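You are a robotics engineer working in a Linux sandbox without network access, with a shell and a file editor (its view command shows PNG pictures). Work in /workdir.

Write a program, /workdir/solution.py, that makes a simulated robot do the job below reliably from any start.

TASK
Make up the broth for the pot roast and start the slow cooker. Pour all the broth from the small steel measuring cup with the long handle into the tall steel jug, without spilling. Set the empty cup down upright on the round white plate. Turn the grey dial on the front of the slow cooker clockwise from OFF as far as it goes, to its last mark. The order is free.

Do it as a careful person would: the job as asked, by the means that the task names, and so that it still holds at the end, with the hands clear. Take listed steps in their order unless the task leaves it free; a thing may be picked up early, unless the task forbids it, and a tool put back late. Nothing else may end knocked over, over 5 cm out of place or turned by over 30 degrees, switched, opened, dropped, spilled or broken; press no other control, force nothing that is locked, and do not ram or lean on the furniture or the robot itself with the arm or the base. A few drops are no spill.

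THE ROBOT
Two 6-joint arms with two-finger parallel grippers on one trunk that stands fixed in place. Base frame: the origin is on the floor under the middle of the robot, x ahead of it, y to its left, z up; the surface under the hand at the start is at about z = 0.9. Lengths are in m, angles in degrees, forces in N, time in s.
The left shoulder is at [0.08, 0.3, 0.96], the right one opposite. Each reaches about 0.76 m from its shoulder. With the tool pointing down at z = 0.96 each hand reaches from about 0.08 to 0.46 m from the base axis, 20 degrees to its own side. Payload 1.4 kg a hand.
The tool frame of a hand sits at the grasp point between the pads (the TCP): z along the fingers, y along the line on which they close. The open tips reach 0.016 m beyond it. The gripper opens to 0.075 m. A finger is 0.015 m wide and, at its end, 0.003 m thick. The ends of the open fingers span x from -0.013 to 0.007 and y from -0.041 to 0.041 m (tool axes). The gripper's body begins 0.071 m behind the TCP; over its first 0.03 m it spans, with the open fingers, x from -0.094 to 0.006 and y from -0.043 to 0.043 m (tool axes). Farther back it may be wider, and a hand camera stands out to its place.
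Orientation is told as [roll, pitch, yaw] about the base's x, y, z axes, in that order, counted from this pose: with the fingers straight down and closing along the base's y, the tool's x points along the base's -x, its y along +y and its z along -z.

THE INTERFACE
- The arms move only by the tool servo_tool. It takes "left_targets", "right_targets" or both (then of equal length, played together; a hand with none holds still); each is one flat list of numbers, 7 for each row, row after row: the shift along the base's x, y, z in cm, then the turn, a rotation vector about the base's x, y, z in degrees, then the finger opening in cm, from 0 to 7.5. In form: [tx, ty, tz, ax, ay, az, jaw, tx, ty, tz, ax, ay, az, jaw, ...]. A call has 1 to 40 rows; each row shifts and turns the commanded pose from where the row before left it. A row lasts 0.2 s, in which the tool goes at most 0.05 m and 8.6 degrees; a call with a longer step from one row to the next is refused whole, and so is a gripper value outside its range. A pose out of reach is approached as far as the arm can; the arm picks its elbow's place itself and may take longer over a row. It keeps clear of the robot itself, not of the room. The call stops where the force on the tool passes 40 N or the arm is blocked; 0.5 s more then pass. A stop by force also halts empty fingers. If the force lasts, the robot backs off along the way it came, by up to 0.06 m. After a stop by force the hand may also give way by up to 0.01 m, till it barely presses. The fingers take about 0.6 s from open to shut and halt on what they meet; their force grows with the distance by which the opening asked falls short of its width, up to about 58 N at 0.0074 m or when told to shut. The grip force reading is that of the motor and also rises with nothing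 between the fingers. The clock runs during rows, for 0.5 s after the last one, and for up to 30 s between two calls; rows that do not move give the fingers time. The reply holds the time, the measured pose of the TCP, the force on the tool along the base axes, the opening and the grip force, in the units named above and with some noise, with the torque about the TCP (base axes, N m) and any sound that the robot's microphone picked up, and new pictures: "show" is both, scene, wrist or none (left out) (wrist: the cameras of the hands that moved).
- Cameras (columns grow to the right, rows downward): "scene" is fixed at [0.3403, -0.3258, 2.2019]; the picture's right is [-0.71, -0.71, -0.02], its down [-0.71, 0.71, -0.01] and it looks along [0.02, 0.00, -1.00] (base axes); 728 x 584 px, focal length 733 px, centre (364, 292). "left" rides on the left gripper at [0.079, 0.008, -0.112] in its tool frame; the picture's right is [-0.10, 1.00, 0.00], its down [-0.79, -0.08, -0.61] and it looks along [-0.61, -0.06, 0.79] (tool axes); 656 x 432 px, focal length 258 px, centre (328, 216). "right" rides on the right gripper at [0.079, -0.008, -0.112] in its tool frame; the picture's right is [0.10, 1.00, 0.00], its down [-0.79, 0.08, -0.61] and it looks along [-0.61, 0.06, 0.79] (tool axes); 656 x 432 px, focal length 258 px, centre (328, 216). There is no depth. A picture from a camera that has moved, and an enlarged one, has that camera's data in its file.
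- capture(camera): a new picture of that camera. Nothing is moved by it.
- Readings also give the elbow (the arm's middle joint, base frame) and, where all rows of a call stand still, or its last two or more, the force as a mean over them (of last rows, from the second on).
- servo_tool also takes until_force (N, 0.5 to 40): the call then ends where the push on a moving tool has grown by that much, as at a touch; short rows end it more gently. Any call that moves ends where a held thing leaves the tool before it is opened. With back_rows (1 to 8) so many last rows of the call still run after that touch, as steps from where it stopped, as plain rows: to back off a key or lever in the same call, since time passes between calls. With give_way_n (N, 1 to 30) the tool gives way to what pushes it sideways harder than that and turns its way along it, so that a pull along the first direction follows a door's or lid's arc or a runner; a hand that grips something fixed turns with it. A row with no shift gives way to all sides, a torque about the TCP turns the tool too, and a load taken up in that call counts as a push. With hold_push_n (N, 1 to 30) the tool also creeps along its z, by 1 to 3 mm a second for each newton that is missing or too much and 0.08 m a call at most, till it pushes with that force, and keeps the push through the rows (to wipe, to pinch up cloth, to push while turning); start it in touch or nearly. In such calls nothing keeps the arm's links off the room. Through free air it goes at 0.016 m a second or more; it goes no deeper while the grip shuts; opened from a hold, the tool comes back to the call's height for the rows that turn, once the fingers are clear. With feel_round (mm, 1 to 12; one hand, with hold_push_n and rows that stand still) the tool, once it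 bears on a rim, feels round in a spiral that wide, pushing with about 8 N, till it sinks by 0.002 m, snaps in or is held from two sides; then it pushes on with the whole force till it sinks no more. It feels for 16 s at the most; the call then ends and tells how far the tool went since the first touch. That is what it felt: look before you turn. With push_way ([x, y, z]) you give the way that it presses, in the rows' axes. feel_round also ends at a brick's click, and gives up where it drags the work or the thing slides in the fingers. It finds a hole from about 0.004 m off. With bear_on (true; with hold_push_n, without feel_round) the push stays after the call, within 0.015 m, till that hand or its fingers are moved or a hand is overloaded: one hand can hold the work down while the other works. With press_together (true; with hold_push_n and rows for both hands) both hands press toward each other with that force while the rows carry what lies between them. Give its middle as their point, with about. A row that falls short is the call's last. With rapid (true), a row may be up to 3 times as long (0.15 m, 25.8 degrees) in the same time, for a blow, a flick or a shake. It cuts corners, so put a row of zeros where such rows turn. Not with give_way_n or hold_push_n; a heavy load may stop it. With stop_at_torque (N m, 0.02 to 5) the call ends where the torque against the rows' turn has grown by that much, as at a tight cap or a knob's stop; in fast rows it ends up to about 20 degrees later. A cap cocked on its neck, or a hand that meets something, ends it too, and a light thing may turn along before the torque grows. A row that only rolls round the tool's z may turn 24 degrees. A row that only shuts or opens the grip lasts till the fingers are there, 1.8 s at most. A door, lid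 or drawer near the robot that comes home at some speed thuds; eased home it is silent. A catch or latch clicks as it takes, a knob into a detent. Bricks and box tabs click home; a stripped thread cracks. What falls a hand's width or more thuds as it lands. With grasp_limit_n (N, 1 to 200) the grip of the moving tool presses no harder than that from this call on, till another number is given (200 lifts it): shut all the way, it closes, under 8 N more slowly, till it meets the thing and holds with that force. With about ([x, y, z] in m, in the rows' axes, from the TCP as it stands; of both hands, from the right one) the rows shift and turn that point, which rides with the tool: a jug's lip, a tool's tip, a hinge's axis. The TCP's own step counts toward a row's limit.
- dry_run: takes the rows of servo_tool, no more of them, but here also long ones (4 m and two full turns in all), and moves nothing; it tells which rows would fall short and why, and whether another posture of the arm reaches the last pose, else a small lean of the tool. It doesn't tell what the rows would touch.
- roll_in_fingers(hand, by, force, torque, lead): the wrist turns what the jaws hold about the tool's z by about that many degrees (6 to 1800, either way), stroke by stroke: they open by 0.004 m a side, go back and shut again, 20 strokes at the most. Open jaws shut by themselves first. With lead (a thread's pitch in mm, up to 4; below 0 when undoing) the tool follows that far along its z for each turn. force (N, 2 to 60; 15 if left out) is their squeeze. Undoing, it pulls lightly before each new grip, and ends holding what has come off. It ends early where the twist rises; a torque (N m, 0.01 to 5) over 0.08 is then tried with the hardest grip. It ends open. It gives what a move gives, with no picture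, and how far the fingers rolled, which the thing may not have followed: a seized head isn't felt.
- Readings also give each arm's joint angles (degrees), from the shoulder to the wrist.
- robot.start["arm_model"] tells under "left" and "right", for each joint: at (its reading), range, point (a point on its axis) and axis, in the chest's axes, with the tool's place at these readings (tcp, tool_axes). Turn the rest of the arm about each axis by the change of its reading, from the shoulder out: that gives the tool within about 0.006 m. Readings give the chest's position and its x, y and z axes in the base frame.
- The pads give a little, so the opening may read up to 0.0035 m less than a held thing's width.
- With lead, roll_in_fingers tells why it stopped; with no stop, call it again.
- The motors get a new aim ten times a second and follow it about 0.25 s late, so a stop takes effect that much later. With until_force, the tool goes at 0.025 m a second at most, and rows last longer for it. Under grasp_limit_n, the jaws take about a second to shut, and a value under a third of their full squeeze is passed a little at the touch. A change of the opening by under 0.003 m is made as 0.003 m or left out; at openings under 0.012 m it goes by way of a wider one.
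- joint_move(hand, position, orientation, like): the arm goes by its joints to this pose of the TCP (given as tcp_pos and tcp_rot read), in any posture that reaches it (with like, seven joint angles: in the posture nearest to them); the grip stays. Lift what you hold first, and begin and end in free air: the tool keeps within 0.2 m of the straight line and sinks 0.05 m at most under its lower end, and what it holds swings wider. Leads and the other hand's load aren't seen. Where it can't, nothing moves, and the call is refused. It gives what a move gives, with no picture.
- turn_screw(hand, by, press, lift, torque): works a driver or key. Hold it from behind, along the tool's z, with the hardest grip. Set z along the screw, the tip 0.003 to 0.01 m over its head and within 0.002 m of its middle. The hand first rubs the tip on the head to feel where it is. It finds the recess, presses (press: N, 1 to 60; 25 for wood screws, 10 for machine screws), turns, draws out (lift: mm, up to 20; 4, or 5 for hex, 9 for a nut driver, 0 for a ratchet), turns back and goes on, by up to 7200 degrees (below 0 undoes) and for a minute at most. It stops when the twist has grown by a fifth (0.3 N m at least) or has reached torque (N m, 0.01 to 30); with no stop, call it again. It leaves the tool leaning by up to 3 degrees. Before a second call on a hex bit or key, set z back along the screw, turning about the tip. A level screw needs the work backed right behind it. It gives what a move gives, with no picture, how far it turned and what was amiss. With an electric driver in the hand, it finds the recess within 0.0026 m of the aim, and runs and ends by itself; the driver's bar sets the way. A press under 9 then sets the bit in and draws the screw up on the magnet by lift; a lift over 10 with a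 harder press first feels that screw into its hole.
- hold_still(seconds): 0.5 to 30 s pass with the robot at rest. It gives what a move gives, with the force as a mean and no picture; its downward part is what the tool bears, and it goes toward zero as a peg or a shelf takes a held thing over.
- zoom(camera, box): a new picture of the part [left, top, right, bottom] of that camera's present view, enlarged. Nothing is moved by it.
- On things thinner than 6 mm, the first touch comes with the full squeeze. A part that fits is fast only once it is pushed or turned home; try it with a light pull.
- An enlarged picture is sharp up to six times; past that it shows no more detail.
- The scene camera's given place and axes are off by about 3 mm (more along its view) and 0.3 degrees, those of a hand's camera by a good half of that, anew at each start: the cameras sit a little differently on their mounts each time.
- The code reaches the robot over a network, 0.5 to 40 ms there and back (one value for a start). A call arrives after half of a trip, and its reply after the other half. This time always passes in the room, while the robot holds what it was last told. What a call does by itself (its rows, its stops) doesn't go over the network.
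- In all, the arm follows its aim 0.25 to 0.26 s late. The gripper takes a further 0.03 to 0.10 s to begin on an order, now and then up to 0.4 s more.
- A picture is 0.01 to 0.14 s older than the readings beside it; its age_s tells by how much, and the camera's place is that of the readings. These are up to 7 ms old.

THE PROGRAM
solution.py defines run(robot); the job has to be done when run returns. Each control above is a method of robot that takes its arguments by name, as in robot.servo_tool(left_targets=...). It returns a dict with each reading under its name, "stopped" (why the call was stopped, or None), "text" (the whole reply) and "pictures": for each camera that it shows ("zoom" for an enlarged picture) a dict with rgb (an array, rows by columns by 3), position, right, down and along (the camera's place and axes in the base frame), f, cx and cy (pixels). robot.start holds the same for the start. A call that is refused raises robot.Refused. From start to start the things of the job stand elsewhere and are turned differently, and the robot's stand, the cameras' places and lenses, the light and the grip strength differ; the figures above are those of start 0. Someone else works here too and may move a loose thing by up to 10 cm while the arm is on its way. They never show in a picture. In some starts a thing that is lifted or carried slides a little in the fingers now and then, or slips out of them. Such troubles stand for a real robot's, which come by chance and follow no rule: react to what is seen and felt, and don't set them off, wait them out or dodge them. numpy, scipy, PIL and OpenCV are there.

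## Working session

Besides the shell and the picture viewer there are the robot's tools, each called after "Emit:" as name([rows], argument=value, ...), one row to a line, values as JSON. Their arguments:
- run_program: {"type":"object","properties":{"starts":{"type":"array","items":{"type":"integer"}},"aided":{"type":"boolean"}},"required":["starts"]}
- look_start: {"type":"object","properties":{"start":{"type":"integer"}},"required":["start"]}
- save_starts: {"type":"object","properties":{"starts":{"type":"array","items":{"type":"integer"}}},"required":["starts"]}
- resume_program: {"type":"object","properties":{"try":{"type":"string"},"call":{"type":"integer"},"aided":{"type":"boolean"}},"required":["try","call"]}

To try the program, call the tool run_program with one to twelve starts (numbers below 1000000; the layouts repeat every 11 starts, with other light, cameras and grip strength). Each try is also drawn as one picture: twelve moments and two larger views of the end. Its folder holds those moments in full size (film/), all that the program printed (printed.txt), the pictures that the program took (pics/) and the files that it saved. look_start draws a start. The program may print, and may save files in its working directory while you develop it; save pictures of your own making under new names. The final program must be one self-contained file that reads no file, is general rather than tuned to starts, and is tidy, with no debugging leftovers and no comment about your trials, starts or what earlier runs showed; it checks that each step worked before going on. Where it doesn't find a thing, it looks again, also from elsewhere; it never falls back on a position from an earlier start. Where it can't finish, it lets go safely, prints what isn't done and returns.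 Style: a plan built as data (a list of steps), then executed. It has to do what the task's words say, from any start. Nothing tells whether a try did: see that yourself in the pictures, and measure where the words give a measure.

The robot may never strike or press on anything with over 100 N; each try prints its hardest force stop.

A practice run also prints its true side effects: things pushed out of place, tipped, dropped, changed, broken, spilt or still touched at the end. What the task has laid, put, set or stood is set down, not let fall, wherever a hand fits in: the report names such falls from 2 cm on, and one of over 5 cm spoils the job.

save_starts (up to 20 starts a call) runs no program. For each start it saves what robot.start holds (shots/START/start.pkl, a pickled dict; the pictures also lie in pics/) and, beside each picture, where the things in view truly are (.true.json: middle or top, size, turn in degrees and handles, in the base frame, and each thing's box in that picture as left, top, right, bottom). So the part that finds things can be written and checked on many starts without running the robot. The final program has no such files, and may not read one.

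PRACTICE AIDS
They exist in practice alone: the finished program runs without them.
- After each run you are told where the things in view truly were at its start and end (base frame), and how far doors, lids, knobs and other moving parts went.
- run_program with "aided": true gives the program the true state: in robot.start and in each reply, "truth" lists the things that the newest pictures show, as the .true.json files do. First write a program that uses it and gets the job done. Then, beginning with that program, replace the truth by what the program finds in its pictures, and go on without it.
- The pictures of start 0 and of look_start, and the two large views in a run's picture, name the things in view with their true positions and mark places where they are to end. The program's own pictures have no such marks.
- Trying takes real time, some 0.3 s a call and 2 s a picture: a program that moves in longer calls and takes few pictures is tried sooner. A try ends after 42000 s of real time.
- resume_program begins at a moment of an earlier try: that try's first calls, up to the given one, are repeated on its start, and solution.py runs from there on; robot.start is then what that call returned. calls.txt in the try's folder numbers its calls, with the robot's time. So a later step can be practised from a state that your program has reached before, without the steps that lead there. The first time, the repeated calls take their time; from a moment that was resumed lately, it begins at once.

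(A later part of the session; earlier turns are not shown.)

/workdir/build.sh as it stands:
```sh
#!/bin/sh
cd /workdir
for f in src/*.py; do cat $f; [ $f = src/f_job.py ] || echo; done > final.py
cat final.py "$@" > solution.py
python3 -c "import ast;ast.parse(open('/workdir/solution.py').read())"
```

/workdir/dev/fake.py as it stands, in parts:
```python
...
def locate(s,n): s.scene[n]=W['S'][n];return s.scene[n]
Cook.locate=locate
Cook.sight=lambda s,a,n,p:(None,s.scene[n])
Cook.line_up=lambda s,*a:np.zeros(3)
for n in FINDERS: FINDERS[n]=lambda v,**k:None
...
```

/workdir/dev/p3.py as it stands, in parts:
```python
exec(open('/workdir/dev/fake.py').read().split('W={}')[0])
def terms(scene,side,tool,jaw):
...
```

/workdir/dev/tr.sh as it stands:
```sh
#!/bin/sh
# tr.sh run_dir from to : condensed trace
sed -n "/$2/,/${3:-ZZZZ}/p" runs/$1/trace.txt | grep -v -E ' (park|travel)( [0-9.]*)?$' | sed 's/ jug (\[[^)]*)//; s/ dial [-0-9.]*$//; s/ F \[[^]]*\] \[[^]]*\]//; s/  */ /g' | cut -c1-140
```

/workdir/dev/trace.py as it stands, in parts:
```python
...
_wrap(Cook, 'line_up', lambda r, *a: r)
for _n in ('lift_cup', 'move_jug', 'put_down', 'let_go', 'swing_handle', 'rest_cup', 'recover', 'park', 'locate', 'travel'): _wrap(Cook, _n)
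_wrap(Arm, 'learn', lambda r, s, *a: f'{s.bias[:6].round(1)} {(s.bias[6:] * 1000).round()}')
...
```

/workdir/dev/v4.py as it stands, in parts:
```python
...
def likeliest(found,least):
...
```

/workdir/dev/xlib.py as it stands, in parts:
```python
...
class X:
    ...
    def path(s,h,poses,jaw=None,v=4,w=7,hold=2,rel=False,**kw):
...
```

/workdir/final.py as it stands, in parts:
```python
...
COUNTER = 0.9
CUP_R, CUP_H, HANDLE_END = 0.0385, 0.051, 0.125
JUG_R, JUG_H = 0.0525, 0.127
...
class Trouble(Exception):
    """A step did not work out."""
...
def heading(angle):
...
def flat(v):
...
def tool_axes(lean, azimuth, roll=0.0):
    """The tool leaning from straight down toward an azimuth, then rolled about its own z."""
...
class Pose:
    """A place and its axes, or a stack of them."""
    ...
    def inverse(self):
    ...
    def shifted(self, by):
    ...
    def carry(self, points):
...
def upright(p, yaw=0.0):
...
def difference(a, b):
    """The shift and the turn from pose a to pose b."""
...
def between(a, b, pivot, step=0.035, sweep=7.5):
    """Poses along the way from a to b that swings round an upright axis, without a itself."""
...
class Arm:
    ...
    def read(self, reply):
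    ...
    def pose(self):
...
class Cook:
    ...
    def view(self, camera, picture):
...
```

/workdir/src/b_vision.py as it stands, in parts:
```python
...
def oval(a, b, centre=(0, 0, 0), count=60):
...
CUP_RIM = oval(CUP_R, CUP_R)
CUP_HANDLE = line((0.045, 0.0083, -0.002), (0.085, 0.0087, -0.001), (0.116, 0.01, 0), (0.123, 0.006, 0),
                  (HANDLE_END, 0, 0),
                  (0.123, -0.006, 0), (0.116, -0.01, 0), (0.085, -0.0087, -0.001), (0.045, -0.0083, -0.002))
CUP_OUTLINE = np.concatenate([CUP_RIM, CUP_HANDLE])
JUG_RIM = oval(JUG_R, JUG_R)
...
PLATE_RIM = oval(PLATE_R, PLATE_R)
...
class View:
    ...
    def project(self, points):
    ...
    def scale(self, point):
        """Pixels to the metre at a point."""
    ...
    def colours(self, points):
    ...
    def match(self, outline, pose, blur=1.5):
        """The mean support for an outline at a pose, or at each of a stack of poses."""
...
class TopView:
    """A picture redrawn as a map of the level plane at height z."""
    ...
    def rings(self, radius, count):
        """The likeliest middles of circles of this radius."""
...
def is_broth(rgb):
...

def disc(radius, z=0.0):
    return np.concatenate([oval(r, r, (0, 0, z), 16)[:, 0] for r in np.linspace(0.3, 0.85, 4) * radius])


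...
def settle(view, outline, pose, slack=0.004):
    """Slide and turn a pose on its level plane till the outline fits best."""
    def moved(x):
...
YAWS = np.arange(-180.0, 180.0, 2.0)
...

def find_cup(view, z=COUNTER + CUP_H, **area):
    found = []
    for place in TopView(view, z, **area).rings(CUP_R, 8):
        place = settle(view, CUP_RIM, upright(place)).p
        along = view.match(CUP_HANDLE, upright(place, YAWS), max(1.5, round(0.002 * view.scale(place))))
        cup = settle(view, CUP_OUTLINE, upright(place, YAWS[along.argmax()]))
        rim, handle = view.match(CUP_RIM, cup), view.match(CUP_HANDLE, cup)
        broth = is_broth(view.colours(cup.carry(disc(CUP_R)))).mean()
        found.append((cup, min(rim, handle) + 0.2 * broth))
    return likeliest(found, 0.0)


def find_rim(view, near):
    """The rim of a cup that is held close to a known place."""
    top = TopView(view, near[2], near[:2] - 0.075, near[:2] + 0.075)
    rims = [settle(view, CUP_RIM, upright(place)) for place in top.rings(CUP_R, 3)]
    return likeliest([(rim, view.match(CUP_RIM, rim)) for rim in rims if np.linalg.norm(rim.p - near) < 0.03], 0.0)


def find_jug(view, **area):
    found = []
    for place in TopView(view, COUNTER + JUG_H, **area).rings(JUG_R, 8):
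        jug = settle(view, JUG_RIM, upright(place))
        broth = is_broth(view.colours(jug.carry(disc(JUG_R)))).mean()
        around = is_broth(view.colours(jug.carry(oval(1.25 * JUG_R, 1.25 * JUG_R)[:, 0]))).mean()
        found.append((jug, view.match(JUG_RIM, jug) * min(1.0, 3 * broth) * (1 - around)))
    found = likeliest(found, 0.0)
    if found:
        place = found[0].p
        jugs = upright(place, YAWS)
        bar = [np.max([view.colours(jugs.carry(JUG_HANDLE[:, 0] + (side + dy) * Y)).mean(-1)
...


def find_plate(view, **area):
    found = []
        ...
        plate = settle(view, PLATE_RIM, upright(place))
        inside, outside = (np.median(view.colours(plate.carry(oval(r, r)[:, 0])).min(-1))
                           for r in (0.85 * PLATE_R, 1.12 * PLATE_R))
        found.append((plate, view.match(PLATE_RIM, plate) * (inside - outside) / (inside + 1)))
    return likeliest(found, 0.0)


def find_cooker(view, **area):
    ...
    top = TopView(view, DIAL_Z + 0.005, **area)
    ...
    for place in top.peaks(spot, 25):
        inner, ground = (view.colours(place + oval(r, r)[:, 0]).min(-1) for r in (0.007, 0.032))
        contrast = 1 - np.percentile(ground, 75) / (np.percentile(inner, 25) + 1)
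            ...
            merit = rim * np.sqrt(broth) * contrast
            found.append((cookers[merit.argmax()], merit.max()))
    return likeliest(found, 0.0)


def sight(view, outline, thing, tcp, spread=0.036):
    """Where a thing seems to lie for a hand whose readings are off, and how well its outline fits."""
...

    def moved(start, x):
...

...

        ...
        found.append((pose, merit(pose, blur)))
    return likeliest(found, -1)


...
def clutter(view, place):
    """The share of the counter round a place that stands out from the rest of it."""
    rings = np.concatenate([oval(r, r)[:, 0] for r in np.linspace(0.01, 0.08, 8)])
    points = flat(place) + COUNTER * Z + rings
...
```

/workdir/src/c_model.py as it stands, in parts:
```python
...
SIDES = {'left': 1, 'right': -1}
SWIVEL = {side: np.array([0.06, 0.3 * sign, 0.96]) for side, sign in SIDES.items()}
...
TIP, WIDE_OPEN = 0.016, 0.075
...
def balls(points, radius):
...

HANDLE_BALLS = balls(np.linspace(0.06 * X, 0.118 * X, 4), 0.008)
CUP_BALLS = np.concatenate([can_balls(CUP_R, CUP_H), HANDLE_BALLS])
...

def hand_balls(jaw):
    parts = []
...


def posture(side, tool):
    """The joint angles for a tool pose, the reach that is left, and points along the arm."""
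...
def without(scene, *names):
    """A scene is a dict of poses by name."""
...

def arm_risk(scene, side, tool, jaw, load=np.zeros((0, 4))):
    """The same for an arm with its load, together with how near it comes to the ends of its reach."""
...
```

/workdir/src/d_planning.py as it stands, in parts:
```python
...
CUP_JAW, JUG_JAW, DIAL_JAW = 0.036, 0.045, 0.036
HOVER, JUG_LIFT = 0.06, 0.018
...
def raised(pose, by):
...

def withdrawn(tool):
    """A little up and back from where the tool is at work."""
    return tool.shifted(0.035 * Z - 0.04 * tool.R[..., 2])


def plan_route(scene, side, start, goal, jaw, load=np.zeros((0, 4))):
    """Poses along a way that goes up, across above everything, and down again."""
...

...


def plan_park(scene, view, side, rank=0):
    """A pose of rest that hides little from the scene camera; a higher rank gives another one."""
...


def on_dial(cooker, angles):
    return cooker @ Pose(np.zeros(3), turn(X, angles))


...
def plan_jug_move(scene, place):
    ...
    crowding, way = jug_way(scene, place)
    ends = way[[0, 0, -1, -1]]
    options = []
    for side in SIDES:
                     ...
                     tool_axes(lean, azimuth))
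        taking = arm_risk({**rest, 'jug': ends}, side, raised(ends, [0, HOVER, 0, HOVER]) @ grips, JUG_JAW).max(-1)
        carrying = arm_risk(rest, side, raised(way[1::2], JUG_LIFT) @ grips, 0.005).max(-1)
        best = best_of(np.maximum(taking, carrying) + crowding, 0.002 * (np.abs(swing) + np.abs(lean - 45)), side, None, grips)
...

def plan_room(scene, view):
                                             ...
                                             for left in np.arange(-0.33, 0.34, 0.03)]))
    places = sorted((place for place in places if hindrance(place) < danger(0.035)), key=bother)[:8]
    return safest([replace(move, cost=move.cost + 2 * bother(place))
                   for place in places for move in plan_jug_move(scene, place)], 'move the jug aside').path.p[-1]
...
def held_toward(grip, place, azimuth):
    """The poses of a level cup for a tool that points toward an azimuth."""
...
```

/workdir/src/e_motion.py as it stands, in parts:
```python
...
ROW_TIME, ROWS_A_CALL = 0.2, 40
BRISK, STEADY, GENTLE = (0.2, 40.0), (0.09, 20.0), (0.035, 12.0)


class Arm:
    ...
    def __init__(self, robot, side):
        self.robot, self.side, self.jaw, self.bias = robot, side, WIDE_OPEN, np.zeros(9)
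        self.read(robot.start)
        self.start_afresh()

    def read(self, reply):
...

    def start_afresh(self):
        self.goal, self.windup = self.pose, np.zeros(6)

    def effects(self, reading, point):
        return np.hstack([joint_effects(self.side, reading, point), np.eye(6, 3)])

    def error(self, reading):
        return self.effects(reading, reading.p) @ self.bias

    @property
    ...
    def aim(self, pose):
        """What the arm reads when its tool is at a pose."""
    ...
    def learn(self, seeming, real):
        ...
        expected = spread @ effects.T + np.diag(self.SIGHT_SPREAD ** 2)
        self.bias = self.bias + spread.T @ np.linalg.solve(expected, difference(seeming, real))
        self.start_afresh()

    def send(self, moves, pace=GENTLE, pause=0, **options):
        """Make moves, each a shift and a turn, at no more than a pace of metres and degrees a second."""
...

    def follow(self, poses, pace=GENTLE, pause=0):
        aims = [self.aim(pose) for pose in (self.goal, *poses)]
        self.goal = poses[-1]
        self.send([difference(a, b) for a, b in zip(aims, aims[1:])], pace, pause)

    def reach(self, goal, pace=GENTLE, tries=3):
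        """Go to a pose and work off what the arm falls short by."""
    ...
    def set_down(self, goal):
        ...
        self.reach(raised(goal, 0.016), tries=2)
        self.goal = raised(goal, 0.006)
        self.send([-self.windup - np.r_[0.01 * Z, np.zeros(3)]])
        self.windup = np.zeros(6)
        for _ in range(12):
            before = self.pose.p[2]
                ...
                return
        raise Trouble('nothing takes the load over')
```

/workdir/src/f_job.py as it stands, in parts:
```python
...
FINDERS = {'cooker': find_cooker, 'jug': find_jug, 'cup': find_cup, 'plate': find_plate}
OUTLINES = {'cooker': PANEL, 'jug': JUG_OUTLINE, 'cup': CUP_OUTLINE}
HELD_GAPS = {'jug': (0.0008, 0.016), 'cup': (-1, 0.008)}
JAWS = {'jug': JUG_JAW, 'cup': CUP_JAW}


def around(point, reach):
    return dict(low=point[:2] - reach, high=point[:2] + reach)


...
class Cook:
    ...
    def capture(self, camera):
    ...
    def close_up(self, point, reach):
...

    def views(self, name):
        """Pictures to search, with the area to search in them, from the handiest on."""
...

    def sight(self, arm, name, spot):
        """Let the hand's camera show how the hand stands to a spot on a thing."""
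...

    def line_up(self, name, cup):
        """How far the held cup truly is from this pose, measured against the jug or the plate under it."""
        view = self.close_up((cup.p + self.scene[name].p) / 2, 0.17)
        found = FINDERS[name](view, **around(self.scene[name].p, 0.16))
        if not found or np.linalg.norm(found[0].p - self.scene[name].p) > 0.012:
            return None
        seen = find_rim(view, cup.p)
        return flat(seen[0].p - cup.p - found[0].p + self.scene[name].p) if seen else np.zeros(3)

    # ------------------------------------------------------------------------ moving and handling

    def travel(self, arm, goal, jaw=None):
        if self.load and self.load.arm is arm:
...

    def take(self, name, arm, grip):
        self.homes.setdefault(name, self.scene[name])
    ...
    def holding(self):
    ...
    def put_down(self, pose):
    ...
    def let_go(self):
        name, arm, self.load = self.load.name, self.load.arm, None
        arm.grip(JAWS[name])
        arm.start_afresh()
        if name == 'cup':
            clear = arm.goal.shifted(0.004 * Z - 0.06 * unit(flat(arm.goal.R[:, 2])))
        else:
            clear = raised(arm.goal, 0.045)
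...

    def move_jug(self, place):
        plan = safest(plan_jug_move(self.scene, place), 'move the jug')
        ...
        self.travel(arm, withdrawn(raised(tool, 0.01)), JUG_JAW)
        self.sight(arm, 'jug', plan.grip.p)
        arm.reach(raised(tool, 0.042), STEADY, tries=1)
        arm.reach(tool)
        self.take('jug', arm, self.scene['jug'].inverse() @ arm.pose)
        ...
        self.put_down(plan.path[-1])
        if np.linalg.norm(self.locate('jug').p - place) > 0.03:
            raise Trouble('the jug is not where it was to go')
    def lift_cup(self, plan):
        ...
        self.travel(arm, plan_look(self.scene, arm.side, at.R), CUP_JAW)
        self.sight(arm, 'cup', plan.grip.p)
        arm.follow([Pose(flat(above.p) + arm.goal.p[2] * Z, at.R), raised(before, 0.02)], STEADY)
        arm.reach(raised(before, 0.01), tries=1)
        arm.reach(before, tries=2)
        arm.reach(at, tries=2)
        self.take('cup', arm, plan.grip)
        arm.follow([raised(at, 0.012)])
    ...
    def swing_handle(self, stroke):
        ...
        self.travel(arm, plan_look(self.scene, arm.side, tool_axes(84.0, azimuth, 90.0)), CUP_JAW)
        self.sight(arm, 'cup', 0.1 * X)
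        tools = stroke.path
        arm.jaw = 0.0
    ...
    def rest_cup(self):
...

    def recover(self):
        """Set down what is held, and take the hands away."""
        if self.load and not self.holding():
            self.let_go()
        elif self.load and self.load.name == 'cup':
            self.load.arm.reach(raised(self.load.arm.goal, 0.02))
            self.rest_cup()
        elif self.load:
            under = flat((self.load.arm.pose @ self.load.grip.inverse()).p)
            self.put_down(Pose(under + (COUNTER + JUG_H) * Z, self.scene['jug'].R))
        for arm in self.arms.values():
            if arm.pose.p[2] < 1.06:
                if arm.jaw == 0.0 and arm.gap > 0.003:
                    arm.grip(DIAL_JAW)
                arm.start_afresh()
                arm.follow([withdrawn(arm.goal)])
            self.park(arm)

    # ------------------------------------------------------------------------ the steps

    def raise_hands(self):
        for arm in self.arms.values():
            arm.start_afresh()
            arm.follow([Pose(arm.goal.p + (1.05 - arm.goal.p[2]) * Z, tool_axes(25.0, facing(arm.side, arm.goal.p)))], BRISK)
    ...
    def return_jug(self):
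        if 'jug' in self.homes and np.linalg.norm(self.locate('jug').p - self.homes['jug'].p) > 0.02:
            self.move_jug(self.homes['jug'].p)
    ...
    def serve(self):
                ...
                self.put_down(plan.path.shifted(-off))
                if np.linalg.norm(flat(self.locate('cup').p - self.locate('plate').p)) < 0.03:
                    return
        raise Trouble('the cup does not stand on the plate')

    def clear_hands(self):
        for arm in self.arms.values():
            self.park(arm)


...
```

```bash
cd /workdir && python3 - <<'EOF'
import re
p='src/b_vision.py';s=open(p).read()
old=s[s.index("def find_cup("):s.index("def find_rim(")]
new='''def broth_share(view, pose, points):
    return is_broth(view.colours(pose.carry(points))).mean()


def find_cup(view, **area):
    found = []
    for place in TopView(view, COUNTER + CUP_H, **area).rings(CUP_R, 8):
        place = settle(view, CUP_RIM, upright(place)).p
        along = view.match(CUP_HANDLE, upright(place, YAWS), max(1.5, round(0.002 * view.scale(place))))
        cup = settle(view, CUP_OUTLINE, upright(place, YAWS[along.argmax()]))
        fit = min(view.match(CUP_RIM, cup), view.match(CUP_HANDLE, cup)) + 0.2 * broth_share(view, cup, disc(CUP_R))
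        found.append((cup, fit * (1 - broth_share(view, cup, ring(1.2 * CUP_R)))))
    return likeliest(found, 0.0)


'''
s=s.replace(old,new)
s=s.replace('''        broth = is_broth(view.colours(jug.carry(disc(JUG_R)))).mean()
        around = is_broth(view.colours(jug.carry(oval(1.25 * JUG_R, 1.25 * JUG_R)[:, 0]))).mean()
        found.append((jug, view.match(JUG_RIM, jug) * min(1.0, 3 * broth) * (1 - around)))
''','''        within, beyond = (broth_share(view, jug, points) for points in (disc(JUG_R), ring(1.25 * JUG_R)))
        found.append((jug, view.match(JUG_RIM, jug) * min(1.0, 3 * within) * (1 - beyond)))
''')
s=s.replace('''def disc(radius, z=0.0):
    return np.concatenate([oval(r, r, (0, 0, z), 16)[:, 0] for r in np.linspace(0.3, 0.85, 4) * radius])
''','''def ring(radius, count=60):
    return oval(radius, radius, count=count)[:, 0]


def disc(radius):
    return np.concatenate([ring(share * radius, 16) for share in np.linspace(0.3, 0.85, 4)])
''')
s=s.replace("plate.carry(oval(r, r)[:, 0])","plate.carry(ring(r))").replace("place + oval(r, r)[:, 0]","place + ring(r)")
s=s.replace("np.concatenate([oval(r, r)[:, 0] for r in np.linspace(0.01, 0.08, 8)])","np.concatenate([ring(r) for r in np.linspace(0.01, 0.08, 8)])")
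s=s.replace("merit.max()\n\n\n\ndef clutter","merit.max()\n\n\ndef clutter")
open(p,'w').write(s)
EOF
python3 dev/v4.py cup runs/01[0-9]_* > /tmp/a.txt & python3 dev/v1.py cup > /tmp/b.txt; wait; cat /tmp/a.txt /tmp/b.txt; (python3 dev/v1.py jug > /tmp/a.txt &  python3 dev/v1.py cooker > /tmp/b.txt; wait); cat /tmp/a.txt /tmp/b.txt
```

```text
cup 101 true: [(0.35, '018_start6/p14_sz.pkl'), (0.35, '018_start6/p15_sz.pkl'), (0.45, '013_start6/p40_sz.pkl'), (0.45, '013_start6/p39_sz.pkl'), (0.47, '017_start6/p22_sz.pkl'), (0.51, '016_start6/p12_sz.pkl'), (0.52, '017_start6/p12_sz.pkl'), (0.55, '018_start2/p14_sz.pkl'), (0.55, '018_start2/p15_sz.pkl'), (0.56, '017_start6/p08_sz.pkl')]
 false: [(0.33, '015_start13/p01_s.pkl', array([ 0.88, -0.09,  0.95])), (0.33, '010_start2/p06_s.pkl', array([ 0.87, -0.09,  0.95])), (0.33, '010_start2/p01_s.pkl', array([ 0.87, -0.09,  0.95])), (0.33, '014_start2/p01_s.pkl', array([ 0.87, -0.09,  0.95])), (0.33, '018_start2/p01_s.pkl', array([ 0.87, -0.09,  0.95])), (0.33, '011_start2/p01_s.pkl', array([ 0.87, -0.09,  0.95])), (0.26, '013_start6/p16_sz.pkl', array([ 0.51, -0.11,  0.95])), (0.24, '013_start6/p15_sz.pkl', array([ 0.51, -0.11,  0.95]))]
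cup pct [[ -9.97  -7.44   1.24   6.26   8.25]
 [-13.54  -4.88   0.33   7.89   9.14]
 [ -2.14  -1.56   0.24   1.87   2.52]
 [  0.7    0.78   0.85   0.9    0.92]
 [  0.18   0.21   0.3    0.35   0.4 ]] 0.40493920087814333
jug pct [[-11.89  -7.33   0.16   6.13   7.47]
 [-11.14  -4.57   0.45   8.66  10.21]
 [ -5.    -3.     0.5    3.     5.  ]
 [  0.45   0.54   0.63   0.7    0.75]
 [  0.     0.     0.08   0.25   0.29]] 0.25813514947891236
cooker pct [[-13.    -9.    -0.04   5.     7.  ]
 [-17.    -7.    -1.     7.     9.  ]
 [ -2.    -1.05   0.     2.     2.  ]
 [  0.21   0.24   0.3    0.35   0.36]
 [  0.02   0.03   0.09   0.14   0.21]] 0.20934752464294434
```

```bash
cd /workdir && cp -r src /tmp/src_v2 && python3 - <<'EOF'
def edit(p,*pairs):
    s=open(p).read()
    for a,b in pairs:
        assert s.count(a)==1,(p,a,s.count(a))
        s=s.replace(a,b)
    open(p,'w').write(s)
def span(p,a,b):
    s=open(p).read();return s[s.index(a):s.index(b)]

p='src/b_vision.py'
edit(p,
("ring(1.2 * CUP_R)))))\n    return likeliest(found, 0.0)","ring(1.2 * CUP_R)))))\n    return likeliest(found, 0.34)"),
("np.linalg.norm(rim.p - near) < 0.03], 0.0)","np.linalg.norm(rim.p - near) < 0.03], 0.3)"),
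("(1 - beyond)))\n    found = likeliest(found, 0.0)","(1 - beyond)))\n    found = likeliest(found, 0.3)"),
("(inside + 1)))\n    return likeliest(found, 0.0)","(inside + 1)))\n    return likeliest(found, 0.25)"),
("merit.max()))\n    return likeliest(found, 0.0)","merit.max()))\n    return likeliest(found, 0.15)"),
("return likeliest(found, -1)","return likeliest(found, 0.3)"))

p='src/d_planning.py'
edit(p,
('''def withdrawn(tool):
    """A little up and back from where the tool is at work."""
    return tool.shifted(0.035 * Z - 0.04 * tool.R[..., 2])
''','''def backed(tool, by=HOVER):
    return tool.shifted(-by * tool.R[..., 2])


def withdrawn(tool):
    """A little up and back from where the tool is at work."""
    return raised(backed(tool, 0.04), 0.035)
'''),
(span(p,"def plan_park(","def on_dial("),'''def plan_park(scene, view, side, rank, grip=None):
    """A pose of rest that hides little from the scene camera; a higher rank gives another one.

    With a grip on the cup, the hand stays level.
    """
    swings = np.array([60.0, 90.0, 30.0, 115.0, 5.0] if grip is None else [60.0, 40.0, 20.0, 0.0, -20.0])
    azimuths = SIDES[side] * swings
    if grip is None:
        tools, load = Pose(SWIVEL[side] + 0.22 * heading(azimuths) + 0.16 * Z, tool_axes(42.0, azimuths)), NO_LOAD
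    else:
        axes = (held_toward(grip, SWIVEL[side], azimuths) @ grip).R
        tools, load = Pose(SWIVEL[side] + 0.42 * heading(azimuths) + 0.15 * Z, axes), cup_in_hand(grip)
    body = np.concatenate([hand_balls(WIDE_OPEN), load])[:, :3]
    body = view.project(np.concatenate([tools.carry(body), posture(side, tools)[2]], -2))
    cost = 0.001 * np.abs(swings - 60) + arm_risk(without(scene, 'cup'), side, tools, WIDE_OPEN, load)
    for pose in scene.values():
        apart = np.linalg.norm(body - view.project(pose.p), axis=-1).min(-1) / view.scale(pose.p)
        cost = cost + np.maximum(0.22 - apart, 0) * 5
    return tools[np.argsort(cost)[rank]]


'''),
("def plan_route(scene, side, start, goal, jaw, load=np.zeros((0, 4))):","def plan_route(scene, side, start, goal, jaw, load=NO_LOAD):"),
('''    ends = way[[0, 0, -1, -1]]
''','''    ends = way[[0, -1]]
'''),
('''        taking = arm_risk({**rest, 'jug': ends}, side, raised(ends, [0, HOVER, 0, HOVER]) @ grips, JUG_JAW).max(-1)
''','''        tools = ends @ grips
        taking = np.max([arm_risk({**rest, 'jug': ends}, side, tool, JUG_JAW)
                         for tool in (tools, backed(tools, 0.03), withdrawn(tools))], (0, 2))
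'''),
("key=bother)[:8]\n","key=bother)\n"),
)
p='src/c_model.py'
edit(p,("def hand_balls(jaw):",'''def cup_in_hand(grip):
    return np.column_stack([grip.inverse().carry(CUP_BALLS[:, :3]), CUP_BALLS[:, 3]])


def hand_balls(jaw):'''),
("HANDLE_BALLS = balls(","NO_LOAD = np.zeros((0, 4))\nHANDLE_BALLS = balls("),
("jaw, load=np.zeros((0, 4))):","jaw, load=NO_LOAD):"))

p='src/e_motion.py'
edit(p,
("BRISK, STEADY, GENTLE = (0.2, 40.0), (0.09, 20.0), (0.035, 12.0)\n","BRISK, STEADY, GENTLE = (0.2, 40.0), (0.09, 20.0), (0.035, 12.0)\nLOST_MOTION = 0.012\n"),
('''        self.read(robot.start)
        self.start_afresh()
''','''        self.read(robot.start)
        self.goal, self.windup = self.pose, np.zeros(6)
'''),
('''    def start_afresh(self):
        self.goal, self.windup = self.pose, np.zeros(6)
''','''    def start_afresh(self):
        """Count on from where the tool has got to."""
        self.goal, self.windup = self.pose, self.windup + difference(self.pose, self.goal)

    def set_bias(self, bias):
        self.start_afresh()
        self.bias = bias
        self.goal = self.pose
'''),
('''        self.bias = self.bias + spread.T @ np.linalg.solve(expected, difference(seeming, real))
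        self.start_afresh()
''','''        self.set_bias(self.bias + spread.T @ np.linalg.solve(expected, difference(seeming, real)))
'''),
('''                self.start_afresh()
                raise Trouble(f"the''','''                self.goal, self.windup = self.pose, np.zeros(6)
                raise Trouble(f"the'''),
('''    def follow(self, poses, pace=GENTLE, pause=0):
        aims = [self.aim(pose) for pose in (self.goal, *poses)]
        self.goal = poses[-1]
        self.send([difference(a, b) for a, b in zip(aims, aims[1:])], pace, pause)
''','''    def follow(self, poses, pace=GENTLE, pause=0, unwind=False):
        aims = [self.aim(pose) for pose in (self.goal, *poses)]
        relief = self.windup * unwind
        self.goal, self.windup = poses[-1], self.windup - relief
        self.send([difference(a, b) - relief / len(poses) for a, b in zip(aims, aims[1:])], pace, pause)
'''),
('''        self.goal = raised(goal, 0.006)
        self.send([-self.windup - np.r_[0.01 * Z, np.zeros(3)]])
        self.windup = np.zeros(6)
''','''        self.follow([raised(goal, 0.006)], unwind=True)
'''),
('''        raise Trouble('nothing takes the load over')
''','''        raise Trouble('nothing takes the load over')

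    def retreat(self):
        """Draw the open fingers back along their length and lift them. Drawing back lets the arm sag."""
        self.start_afresh()
        start = raised(self.goal, LOST_MOTION)
        self.follow([start, backed(start)])
        self.follow([withdrawn(backed(start, 0.02))], STEADY)
'''))

p='src/f_job.py'
edit(p,
("HELD_GAPS = {'jug': (0.0008, 0.016), 'cup': (-1, 0.008)}\n","RIMS = {'jug': JUG_RIM, 'plate': PLATE_RIM}\nHELD_GAPS = {'jug': (0.0008, 0.016), 'cup': (0.0006, 0.008)}\n"),
("def around(point, reach):\n    return dict(low=point[:2] - reach, high=point[:2] + reach)\n",
 "def around(point, reach=0.16):\n    return dict(low=point[:2] - reach, high=point[:2] + reach)\n\n\ndef apart(a, b):\n    return np.linalg.norm(flat(a.p - b.p))\n"),
(span(p,"    def views(self, name):","    def sight(self, arm"),'''    def glance(self, name, near):
        """The pose of a thing if the scene camera shows it near a pose."""
        found = FINDERS[name](self.close_up(near.p, 0.2), **around(near.p))
        return found and found[0]

    def search(self, name):
        """Poses in which a thing is seen, from the handiest look on."""
        if name in self.scene:
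            yield self.glance(name, self.scene[name])
        for rank in range(3):
            self.clear_hands(rank)
            found = FINDERS[name](self.capture('scene'))
            yield found and self.glance(name, found[0])
        for arm, swing in itertools.product(self.arms.values(), (0.0, 40.0, -25.0, 75.0)):
            if not self.grip_of(arm):
                azimuth = SIDES[arm.side] * swing
                self.travel(arm, Pose(SWIVEL[arm.side] + 0.38 * heading(azimuth) + 0.28 * Z,
                                      tool_axes(60.0, azimuth, 90.0 * SIDES[arm.side])))
                found = FINDERS[name](self.capture(arm.side))
                self.park(arm)
                yield found and found[0]

    def locate(self, name):
        for pose in self.search(name):
            if pose:
                self.scene[name] = pose
                return pose
        raise Trouble(f'the {name} is not to be seen')

    def confirm(self, name):
        """Make sure that nobody has moved a thing, as far as the arms let that be seen."""
        seen = self.glance(name, self.scene[name])
        if seen and apart(seen, self.scene[name]) > 0.008:
            self.scene[name] = seen
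            raise Trouble(f'the {name} has been moved')

'''),
(span(p,"    def line_up(","    # ------------------------------------------------------------------------ moving and"),'''    def line_up(self, name, cup):
        """How far the held cup truly is from this pose; None if the jug or plate under it has been moved."""
        thing = self.scene[name]
        view = self.close_up((cup.p + thing.p) / 2, 0.17)
        seen = settle(view, RIMS[name], thing)
        if apart(seen, thing) > 0.008 or view.match(RIMS[name], seen) < 0.2:
            return None
        rim = find_rim(view, cup.p)
        return flat(rim[0].p - cup.p) if rim else np.zeros(3)

'''),
(span(p,"    def travel(self","    def take(self"),'''    def grip_of(self, arm):
        return self.load.grip if self.load and self.load.arm is arm else None

    def travel(self, arm, goal, jaw=None):
        grip = self.grip_of(arm)
        if grip:
            arm.follow(plan_route(without(self.scene, 'cup'), arm.side, arm.goal, goal, arm.gap, cup_in_hand(grip)), STEADY)
        else:
            arm.start_afresh()
            arm.jaw = arm.jaw if jaw is None else jaw
            arm.follow(plan_route(self.scene, arm.side, arm.goal, goal, arm.jaw), BRISK, unwind=True)

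    def park(self, arm, rank=0):
        goal = plan_park(self.scene, self.overview, arm.side, rank, self.grip_of(arm))
        if np.linalg.norm(goal.p - arm.pose.p) > 0.04:
            self.travel(arm, goal)

'''),
(span(p,"        arm.grip(JAWS[name])","    def move_jug("),'''        arm.grip(JAWS[name])
        arm.retreat()
        self.park(arm)

'''),
('''        self.sight(arm, 'jug', plan.grip.p)
        arm.reach(raised(tool, 0.042), STEADY, tries=1)
''','''        self.confirm('jug')
        self.sight(arm, 'jug', plan.grip.p)
        arm.reach(withdrawn(tool), STEADY, tries=1)
'''),
('''        self.sight(arm, 'cup', plan.grip.p)
''','''        self.confirm('cup')
        self.sight(arm, 'cup', plan.grip.p)
'''),
('''        arm.reach(before, tries=2)
''','''        arm.reach(before, tries=2)
        self.confirm('cup')
'''),
('''        self.sight(arm, 'cup', 0.1 * X)
''','''        self.confirm('cup')
        self.sight(arm, 'cup', 0.1 * X)
'''),
(span(p,"    def recover(self):","    # ------------------------------------------------------------------------ the steps"),'''    def recover(self):
        """Set down what is held, take the hands away, and forget what their cameras showed."""
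        if self.load:
            name, arm, grip = self.load.name, self.load.arm, self.load.grip
            held = arm.pose @ grip.inverse()
            below = upright(flat(held.p) + self.scene[name].p[2] * Z, held.yaw)
            if not self.holding():
                self.scene[name] = below
                self.let_go()
            elif name == 'jug':
                self.put_down(below)
            else:
                arm.follow(between(arm.goal, upright(held.p + 0.03 * Z, held.yaw) @ grip, SWIVEL[arm.side]), STEADY)
                self.rest_cup()
        for arm in self.arms.values():
            if arm.pose.p[2] < 1.06:
                if arm.jaw == 0.0 and arm.gap > 0.003:
                    arm.grip(DIAL_JAW)
                arm.retreat()
            self.park(arm)
            arm.set_bias(0 * arm.bias)

'''),
('''                if np.linalg.norm(flat(self.locate('cup').p - self.locate('plate').p)) < 0.03:
                    return
''','''                plate = self.locate('plate')
                rim = find_rim(self.close_up(plate.p, 0.15), self.scene['cup'].p)
                if apart(rim[0] if rim else self.locate('cup'), plate) < 0.03:
                    return
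'''),
('''    def clear_hands(self):
        for arm in self.arms.values():
            self.park(arm)
''','''    def clear_hands(self, rank=0):
        for arm in self.arms.values():
            self.park(arm, rank)
'''),
("        if np.linalg.norm(self.locate('jug').p - place) > 0.03:","        if apart(self.locate('jug'), plan.path[-1]) > 0.03:"),
("np.linalg.norm(self.locate('jug').p - self.homes['jug'].p) > 0.02","apart(self.locate('jug'), self.homes['jug']) > 0.02"),
)
edit('dev/fake.py',("Cook.locate=locate\n","Cook.locate=locate\nCook.confirm=lambda *a:None\n"))
edit('dev/trace.py',("'locate', 'travel')","'locate', 'travel', 'confirm')"))
EOF
(python3 dev/fake.py 0 1 2 3 4 > /tmp/a.txt 2>&1 & python3 dev/fake.py 5 6 7 8 9 10 > /tmp/b.txt 2>&1; wait); cat /tmp/a.txt /tmp/b.txt
```

```text
0 cup:r r0.41 c1.00 phi100 | pour:r r0.00 | jug>[-0.13  0.24] | move:r r0.28 | jug>[-0.13  0.01] | move:r r0.28 serve r0.46 dial r0.36 T131 cpu4 
1 cup:l r0.36 c0.86 phi40 | pour:l r0.00 | jug>[-0.2   0.27] | move:r r0.22 | jug>[-0.23  0.14] | move:r r0.22 serve r0.49 dial r0.36 T133 cpu4 
2 cup:r r0.35 c0.84 phi40 | pour:r r0.00 | jug>[-0.2   0.27] | move:r r0.26 | jug>[-0.14  0.03] | move:r r0.26 serve r0.48 dial r0.36 T145 cpu4 
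3 cup:r r0.46 c1.35 phi90 | pour:r r0.00 | jug>[-0.17  0.21] | move:r r0.34 | jug>[-0.22  0.04] | move:r r0.34 serve r0.74 dial r0.72 T150 cpu4 
4 swing:l r0.38 86>156 | cup:r r0.35 c0.84 phi40 | pour:r r0.00 | jug>[-0.2   0.27] | move:r r0.33 | jug>[-0.12  0.12] | move:r r0.33 serve r0.49 dial r0.57 T174 cpu6 
5 swing:r r0.31 5>60 | cup:r r0.39 c1.69 phi120 | pour:r r0.01 | rest | cup:l r0.49 c0.84 phi70 | jug>[-0.2   0.24] | move:r r0.29 | jug>[-0.15  0.06] | move:r r0.29 serve r0.49 dial r0.57 T202 cpu8 
6 cup:r r0.37 c0.87 phi30 | pour:r r0.00 | jug>[-0.2   0.27] | move:r r0.27 | jug>[-0.2   0.09] | move:r r0.27 serve r0.50 dial r0.36 T142 cpu4 
7 swing:l r0.14 -3>-63 | cup:r r0.36 c0.85 phi60 | pour:r r0.00 | jug>[-0.13 -0.21] | move:r r0.33 | jug>[-0.12 -0.04] | move:r r0.33 serve r0.48 dial r0.72 T175 cpu7 
8 cup:l r0.35 c0.86 phi70 | pour:l r0.01 | jug>[-0.2   0.27] | move:r r0.35 | jug>[-0.21  0.07] | move:r r0.35 serve r0.49 dial r0.72 T145 cpu4 
9 cup:r r0.36 c0.84 phi40 | pour:r r0.00 | jug>[-0.2   0.24] | move:r r0.28 | jug>[-0.17 -0.  ] | move:r r0.28 serve r0.48 dial r0.54 T145 cpu4 
10 cup:r r0.71 c1.65 phi120 | pour:r r0.00 | jug>[-0.2   0.24] | move:r r0.29 | jug>[-0.18  0.  ] | move:r r0.29 serve r0.79 dial r0.57 T148 cpu4 
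```

```bash
cd /workdir && ./build.sh dev/trace.py
```

```text
(no output)
```

Emit:
run_program(starts=[0,3,4,5], aided=true)

```text
start 0: the program ran to its end; ended at 187 s after 126 calls; force stops 0; side effects: none; picture: runs/019_start0/film.png
truly, at the start (base frame, m): measuring cup middle [0.458, -0.442, 0.926], turned -95.0 degrees; steel jug middle [0.316, -0.654, 0.964], turned 159.0 degrees; side plate middle [0.6, -0.249, 0.91], turned 45.0 degrees; heat dial middle [0.375, -0.736, 0.972], turned to -60.0 degrees (shut -60.0, open 60.0); timer key middle [0.337, -0.788, 0.963], slid to -0.0 (shut 0.0, open 0.002); onion piece middle [0.405, -0.824, 1.066], turned -51.0 degrees; onion piece middle [0.461, -0.775, 1.065], turned 153.0 degrees; onion piece middle [0.407, -0.857, 1.066], turned -173.0 degrees; onion piece middle [0.502, -0.764, 1.065], turned -54.0 degrees; onion piece middle [0.494, -0.774, 1.065], turned -46.0 degrees; onion piece middle [0.517, -0.766, 1.066], turned -66.0 degrees; onion piece middle [0.387, -0.897, 1.065], turned -159.0 degrees; onion piece middle [0.363, -0.914, 1.065], turned -101.0 degrees; onion piece middle [0.338, -0.925, 1.066], turned -112.0 degrees; onion piece middle [0.509, -0.796, 1.067], turned -88.0 degrees
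truly, at the end (base frame, m): measuring cup middle [0.588, -0.299, 0.932], turned -92.0 degrees; steel jug middle [0.335, -0.636, 0.964], turned 178.0 degrees; side plate middle [0.6, -0.249, 0.91], turned 45.0 degrees; heat dial middle [0.375, -0.736, 0.972], turned to 60.0 degrees (shut -60.0, open 60.0); timer key middle [0.337, -0.788, 0.963], slid to -0.0 (shut 0.0, open 0.002); clear key middle [0.309, -0.815, 0.963], slid to -0.0 (shut 0.0, open 0.002); garlic bit middle [0.433, -0.769, 1.067], turned -92.0 degrees; onion piece middle [0.367, -0.841, 1.065], turned -113.0 degrees
truly, parts that move: heat dial turns from -60 (shut) to 60 (open) degrees: -60 at the start, -60 to 60 on the way, 60 at the end; timer key slides from 0 (shut) to 2 (open) mm: -0 at the start, -0 to -0 on the way, -0 at the end; clear key slides from 0 (shut) to 2 (open) mm: -0 at the start, -0 to -0 on the way, -0 at the end; dial turns from 0 (shut) to 355 (open) degrees: 0 at the start, 0 to 0 on the way, 0 at the end; top drawer unit drawer slides from 0 (shut) to 475 (open) mm: 0 at the start, 0 to 0 on the way, 0 at the end; second drawer unit drawer slides from 0 (shut) to 475 (open) mm: 0 at the start, 0 to 0 on the way, 0 at the end

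start 3: the program ran to its end; ended at 204 s after 123 calls; force stops 0; side effects: none; picture: runs/019_start3/film.png
truly, at the start (base frame, m): measuring cup middle [0.649, 0.07, 0.926], turned -92.0 degrees; steel jug middle [0.584, -0.146, 0.964], turned -113.0 degrees; side plate middle [0.587, 0.34, 0.91], turned -178.0 degrees; heat dial middle [0.786, -0.205, 0.972], turned to -60.0 degrees (shut -60.0, open 60.0); top drawer unit drawer middle [0.712, 0.362, 0.779], slid to 0.0 (shut 0.0, open 0.475); right pantry cupboard door middle [0.514, -0.399, 0.511], turned to 0.0 degrees (shut 0.0, open 108.0); second drawer unit drawer middle [0.712, 0.362, 0.635], slid to 0.0 (shut 0.0, open 0.475); red potato middle [0.813, 0.347, 0.939], turned -45.0 degrees; left pantry cupboard door middle [0.514, -0.101, 0.511], turned to 0.0 degrees (shut 0.0, open 108.0)
truly, at the end (base frame, m): measuring cup middle [0.578, 0.289, 0.932], turned -88.0 degrees; steel jug middle [0.589, -0.158, 0.964], turned -114.0 degrees; side plate middle [0.587, 0.34, 0.91], turned -178.0 degrees; heat dial middle [0.786, -0.205, 0.972], turned to 60.0 degrees (shut -60.0, open 60.0)
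truly, parts that move: heat dial turns from -60 (shut) to 60 (open) degrees: -60 at the start, -60 to 60 on the way, 60 at the end; top drawer unit drawer slides from 0 (shut) to 475 (open) mm: 0 at the start, 0 to 0 on the way, 0 at the end; right pantry cupboard door turns from 0 (shut) to 108 (open) degrees: 0 at the start, 0 to 0 on the way, 0 at the end; second drawer unit drawer slides from 0 (shut) to 475 (open) mm: 0 at the start, 0 to 0 on the way, 0 at the end; left pantry cupboard door turns from 0 (shut) to 108 (open) degrees: 0 at the start, 0 to 0 on the way, 0 at the end; dial turns from 0 (shut) to 355 (open) degrees: 0 at the start, 0 to 0 on the way, 0 at the end; clear key slides from 0 (shut) to 2 (open) mm: -0 at the start, -0 to -0 on the way, -0 at the end; timer key slides from 0 (shut) to 2 (open) mm: -0 at the start, -0 to -0 on the way, -0 at the end

start 4: the program ran to its end; ended at 241 s after 132 calls; force stops 0; side effects: none; picture: runs/019_start4/film.png
truly, at the start (base frame, m): measuring cup middle [0.649, 0.073, 0.926], turned 86.0 degrees; steel jug middle [0.675, -0.16, 0.964], turned 89.0 degrees; side plate middle [0.61, 0.282, 0.91], turned 85.0 degrees; heat dial middle [0.786, -0.255, 0.972], turned to -60.0 degrees (shut -60.0, open 60.0); top drawer unit drawer middle [0.712, 0.312, 0.779], slid to 0.0 (shut 0.0, open 0.475); second drawer unit drawer middle [0.712, 0.312, 0.635], slid to 0.0 (shut 0.0, open 0.475); red potato middle [0.813, 0.294, 0.939], turned -45.0 degrees; left pantry cupboard door middle [0.514, -0.151, 0.511], turned to 0.0 degrees (shut 0.0, open 108.0); right pantry cupboard door middle [0.514, -0.449, 0.511], turned to 0.0 degrees (shut 0.0, open 108.0); red potato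 middle [0.828, 0.391, 0.939], turned -61.0 degrees
truly, at the end (base frame, m): measuring cup middle [0.649, 0.073, 0.926], turned 86.0 degrees; steel jug middle [0.675, -0.16, 0.964], turned 89.0 degrees; side plate middle [0.61, 0.282, 0.91], turned 85.0 degrees; heat dial middle [0.786, -0.255, 0.972], turned to -60.0 degrees (shut -60.0, open 60.0)
truly, parts that move: heat dial turns from -60 (shut) to 60 (open) degrees: -60 at the start, -60 to -60 on the way, -60 at the end; top drawer unit drawer slides from 0 (shut) to 475 (open) mm: 0 at the start, 0 to 0 on the way, 0 at the end; second drawer unit drawer slides from 0 (shut) to 475 (open) mm: 0 at the start, 0 to 0 on the way, 0 at the end; left pantry cupboard door turns from 0 (shut) to 108 (open) degrees: 0 at the start, 0 to 0 on the way, 0 at the end; right pantry cupboard door turns from 0 (shut) to 108 (open) degrees: 0 at the start, 0 to 0 on the way, 0 at the end; dial turns from 0 (shut) to 355 (open) degrees: 0 at the start, 0 to 0 on the way, 0 at the end; timer key slides from 0 (shut) to 2 (open) mm: -0 at the start, -0 to -0 on the way, -0 at the end; clear key slides from 0 (shut) to 2 (open) mm: -0 at the start, -0 to -0 on the way, -0 at the end
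Trying to pour the broth into the jug: the left arm has no free way.
Trying to pour the broth into the jug: the left arm has no free way.
Trying to pour the broth into the jug: the left arm has no free way.
Trying to pour the broth into the jug: the left arm has no free way.
Not done: pour the broth into the jug.
Not done: set the empty cup on the plate.
Trying to make room in front of the dial: the jug is not in the fingers.
Trying to make room in front of the dial: the jug is not in the fingers.
Trying to make room in front of the dial: the jug is not in the fingers.
Trying to make room in front of the dial: the jug is not in the fingers.
Trying to make room in front of the dial: the jug is not in the fingers.
Trying to make room in front of the dial: the jug is not in the fingers.
Not done: make room in front of the dial.
Trying to turn the dial to its last mark: there is no safe way to reach the dial.
Trying to turn the dial to its last mark: there is no safe way to reach the dial.
Trying to turn the dial to its last mark: there is no safe way to reach the dial.
Trying to turn the dial to its last mark: there is no safe way to reach the dial.
Not done: turn the dial to its last mark.

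start 5: the program ran to its end; ended at 267 s after 166 calls; force stops 0; side effects: spilled 4 ml or g; broth jug was pushed out of place; something was spilt; picture: runs/019_start5/film.png
truly, at the start (base frame, m): measuring cup middle [0.603, -0.009, 0.926], turned 5.0 degrees; steel jug middle [0.631, -0.182, 0.964], turned -44.0 degrees; side plate middle [0.598, 0.278, 0.91], turned 30.0 degrees; heat dial middle [0.786, -0.255, 0.972], turned to -60.0 degrees (shut -60.0, open 60.0); top drawer unit drawer middle [0.712, 0.312, 0.779], slid to 0.0 (shut 0.0, open 0.475); second drawer unit drawer middle [0.712, 0.312, 0.635], slid to 0.0 (shut 0.0, open 0.475); timer key middle [0.795, -0.319, 0.963], slid to -0.0 (shut 0.0, open 0.002); clear key middle [0.795, -0.358, 0.963], slid to -0.0 (shut 0.0, open 0.002); red potato middle [0.813, 0.287, 0.939], turned -45.0 degrees; left pantry cupboard door middle [0.514, -0.151, 0.511], turned to 0.0 degrees (shut 0.0, open 108.0); right pantry cupboard door middle [0.514, -0.449, 0.511], turned to 0.0 degrees (shut 0.0, open 108.0); red potato middle [0.828, 0.384, 0.939], turned -61.0 degrees
truly, at the end (base frame, m): measuring cup middle [0.544, 0.278, 0.932], turned 173.0 degrees; steel jug middle [0.658, -0.18, 0.964], turned -113.0 degrees; side plate middle [0.598, 0.278, 0.91], turned 30.0 degrees; heat dial middle [0.786, -0.255, 0.972], turned to 60.0 degrees (shut -60.0, open 60.0)
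truly, parts that move: heat dial turns from -60 (shut) to 60 (open) degrees: -60 at the start, -60 to 60 on the way, 60 at the end; top drawer unit drawer slides from 0 (shut) to 475 (open) mm: 0 at the start, 0 to 0 on the way, 0 at the end; second drawer unit drawer slides from 0 (shut) to 475 (open) mm: 0 at the start, 0 to 0 on the way, 0 at the end; timer key slides from 0 (shut) to 2 (open) mm: -0 at the start, -0 to -0 on the way, -0 at the end; clear key slides from 0 (shut) to 2 (open) mm: -0 at the start, -0 to -0 on the way, -0 at the end; left pantry cupboard door turns from 0 (shut) to 108 (open) degrees: 0 at the start, 0 to 0 on the way, 0 at the end; right pantry cupboard door turns from 0 (shut) to 108 (open) degrees: 0 at the start, 0 to 0 on the way, 0 at the end; dial turns from 0 (shut) to 355 (open) degrees: 0 at the start, 0 to 0 on the way, 0 at the end
Trying to put the jug back: the jug is not where it was to go.
```

```bash
cd /workdir; dev/tr.sh 019_start4 'STEP pour' | sed 's/ cup (\[[^)]*)//' | cut -c1-125 | awk '/TROUBLE/{n++} n<2 || (/STEP make/){print; if(/STEP make/) m=1; next} m&&k<32{print;k++}'
```

```text
 9.1 STEP pour the broth into the jug
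 9.1 locate jug
 9.1 pic p06_sz # 10
 9.1 jug [ 0.675 -0.139 1.027] yaw -90 merit 0.59
 9.1 locate plate
 9.1 pic p07_sz # 11
 9.1 plate [0.61 0.281 0.92 ] yaw -1 merit 0.63
 9.1 locate cup
 9.1 pic p08_sz # 12
 9.1 cup [0.647 0.031 0.951] yaw 86 merit 0.94
 9.1 safest take the cup where it has to go: right risk 0.36 cost 1.72 lean 90 at [ 0.102 0. -0.001]
 9.1 safest swing the cup's handle: left risk 0.40 cost 0.47
 9.1 swing_handle
 19.4 l # 13 25 [0.604 0.1 1.048] err [-0. 3. 7.] [-0.3 0. 0.5] gap 0.036 0.1 
 19.4 confirm cup
 19.4 pic p09_sz # 14
 19.4 cup [0.647 0.031 0.951] yaw 86 merit 0.93
 19.4 pic p10_l # 15
 19.4 sight merit 0.76 shift [ 5.495 -2.16 -4.407] turn [ 0.9 -1.1 -1.3]
 19.4 learn [-0.2 -0.9 0.1 0.9 -1.1 -1.1] [-4. 0. 0.]
 19.4 TROUBLE travel the left arm has no free way
 86.8 STEP make room in front of the dial
 86.8 locate jug
 86.8 pic p26_sz # 50
 86.8 jug [ 0.675 -0.139 1.027] yaw -90 merit 0.60
 86.8 safest reach the dial: right risk 0.59 cost 0.59 lean 70 at [-0.028 -0. 0.003]
 86.8 safest move the jug aside: right risk 0.33 cost 1.16 lean 60 at [-0.053 -0.008 -0.012]
 86.8 move_jug
 86.8 safest move the jug: right risk 0.33 cost 0.40 lean 60 at [-0.053 -0.008 -0.012]
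 94.1 r # 51 25 [ 0.633 -0.1 1.085] err [-1. -3. 4.] [ 0. -0.3 -0.2] gap 0.045 0.1 
 94.1 confirm jug
 94.1 pic p27_sz # 52
 94.1 jug [ 0.676 -0.137 1.027] yaw -92 merit 0.54
 94.1 pic p28_r # 53
 94.1 sight merit 0.70 shift [ 1.391 -29.789 38.988] turn [-0.1 2. -1.6]
 94.1 learn [ 1.7 2.9 2.5 -3.5 -0.5 0.2] [-7. 5. -0.]
 95.5 r # 54 2 [ 0.636 -0.091 1.056] err [ 2. 6. -14.] [-0.1 0.7 0.1] gap 0.045 0.0 
 96.7 r # 55 3 [ 0.635 -0.097 1.069] err [ 1. -1. -1.] [-0.2 0.5 -0. ] gap 0.045 0.0 
 99.2 r # 56 10 [ 0.663 -0.089 1.026] err [-4. -3. 11.] [ 0. 0. -0.2] gap 0.045 0.1 
 100.1 r # 57 2 [ 0.669 -0.086 1.023] err [ 2. -0. 8.] [ 0.4 -1.1 -0.2] gap 0.045 0.1 
 101.0 r # 58 2 [ 0.668 -0.086 1.012] err [ 1. 0. -3.] [-0.1 -0.1 0.2] gap 0.045 0.1 
 101.8 r # 59 1 [ 0.667 -0.086 1.01 ] err [-0. -0. -5.] [-0.2 0.4 0.3] gap 0.045 0.0 
 103.1 r # 60 3 [ 0.667 -0.086 1.012] err [-0. -0. -3.] [-0.2 0.3 0.3] gap 0.0 37.9 
 103.1 TROUBLE move_jug the jug is not in the fingers
 103.1 recover
 103.1 let_go
 104.4 r # 61 3 [ 0.667 -0.086 1.012] err [ 0. 0. -0.] [-0. -0. 0.] gap 0.0447 0.1 
 107.1 r # 62 11 [ 0.622 -0.101 1.047] err [ 5. 1. -7.] [-0.1 0.2 0.1] gap 0.0447 0.1 
 108.2 r # 63 2 [ 0.618 -0.104 1.086] err [ 1. -2. -3.] [-0. 0.1 -0. ] gap 0.0447 0.0 
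 113.7 r # 64 24 [ 0.171 -0.493 1.119] err [ 1. -2. -1.] [-0.2 -0.2 -0.8] gap 0.0447 0.1 
 113.7 locate jug
 113.7 pic p29_sz # 65
 113.7 jug [ 0.674 -0.139 1.027] yaw -90 merit 0.59
 113.7 safest reach the dial: right risk 0.59 cost 0.59 lean 70 at [-0.028 -0. 0.003]
```

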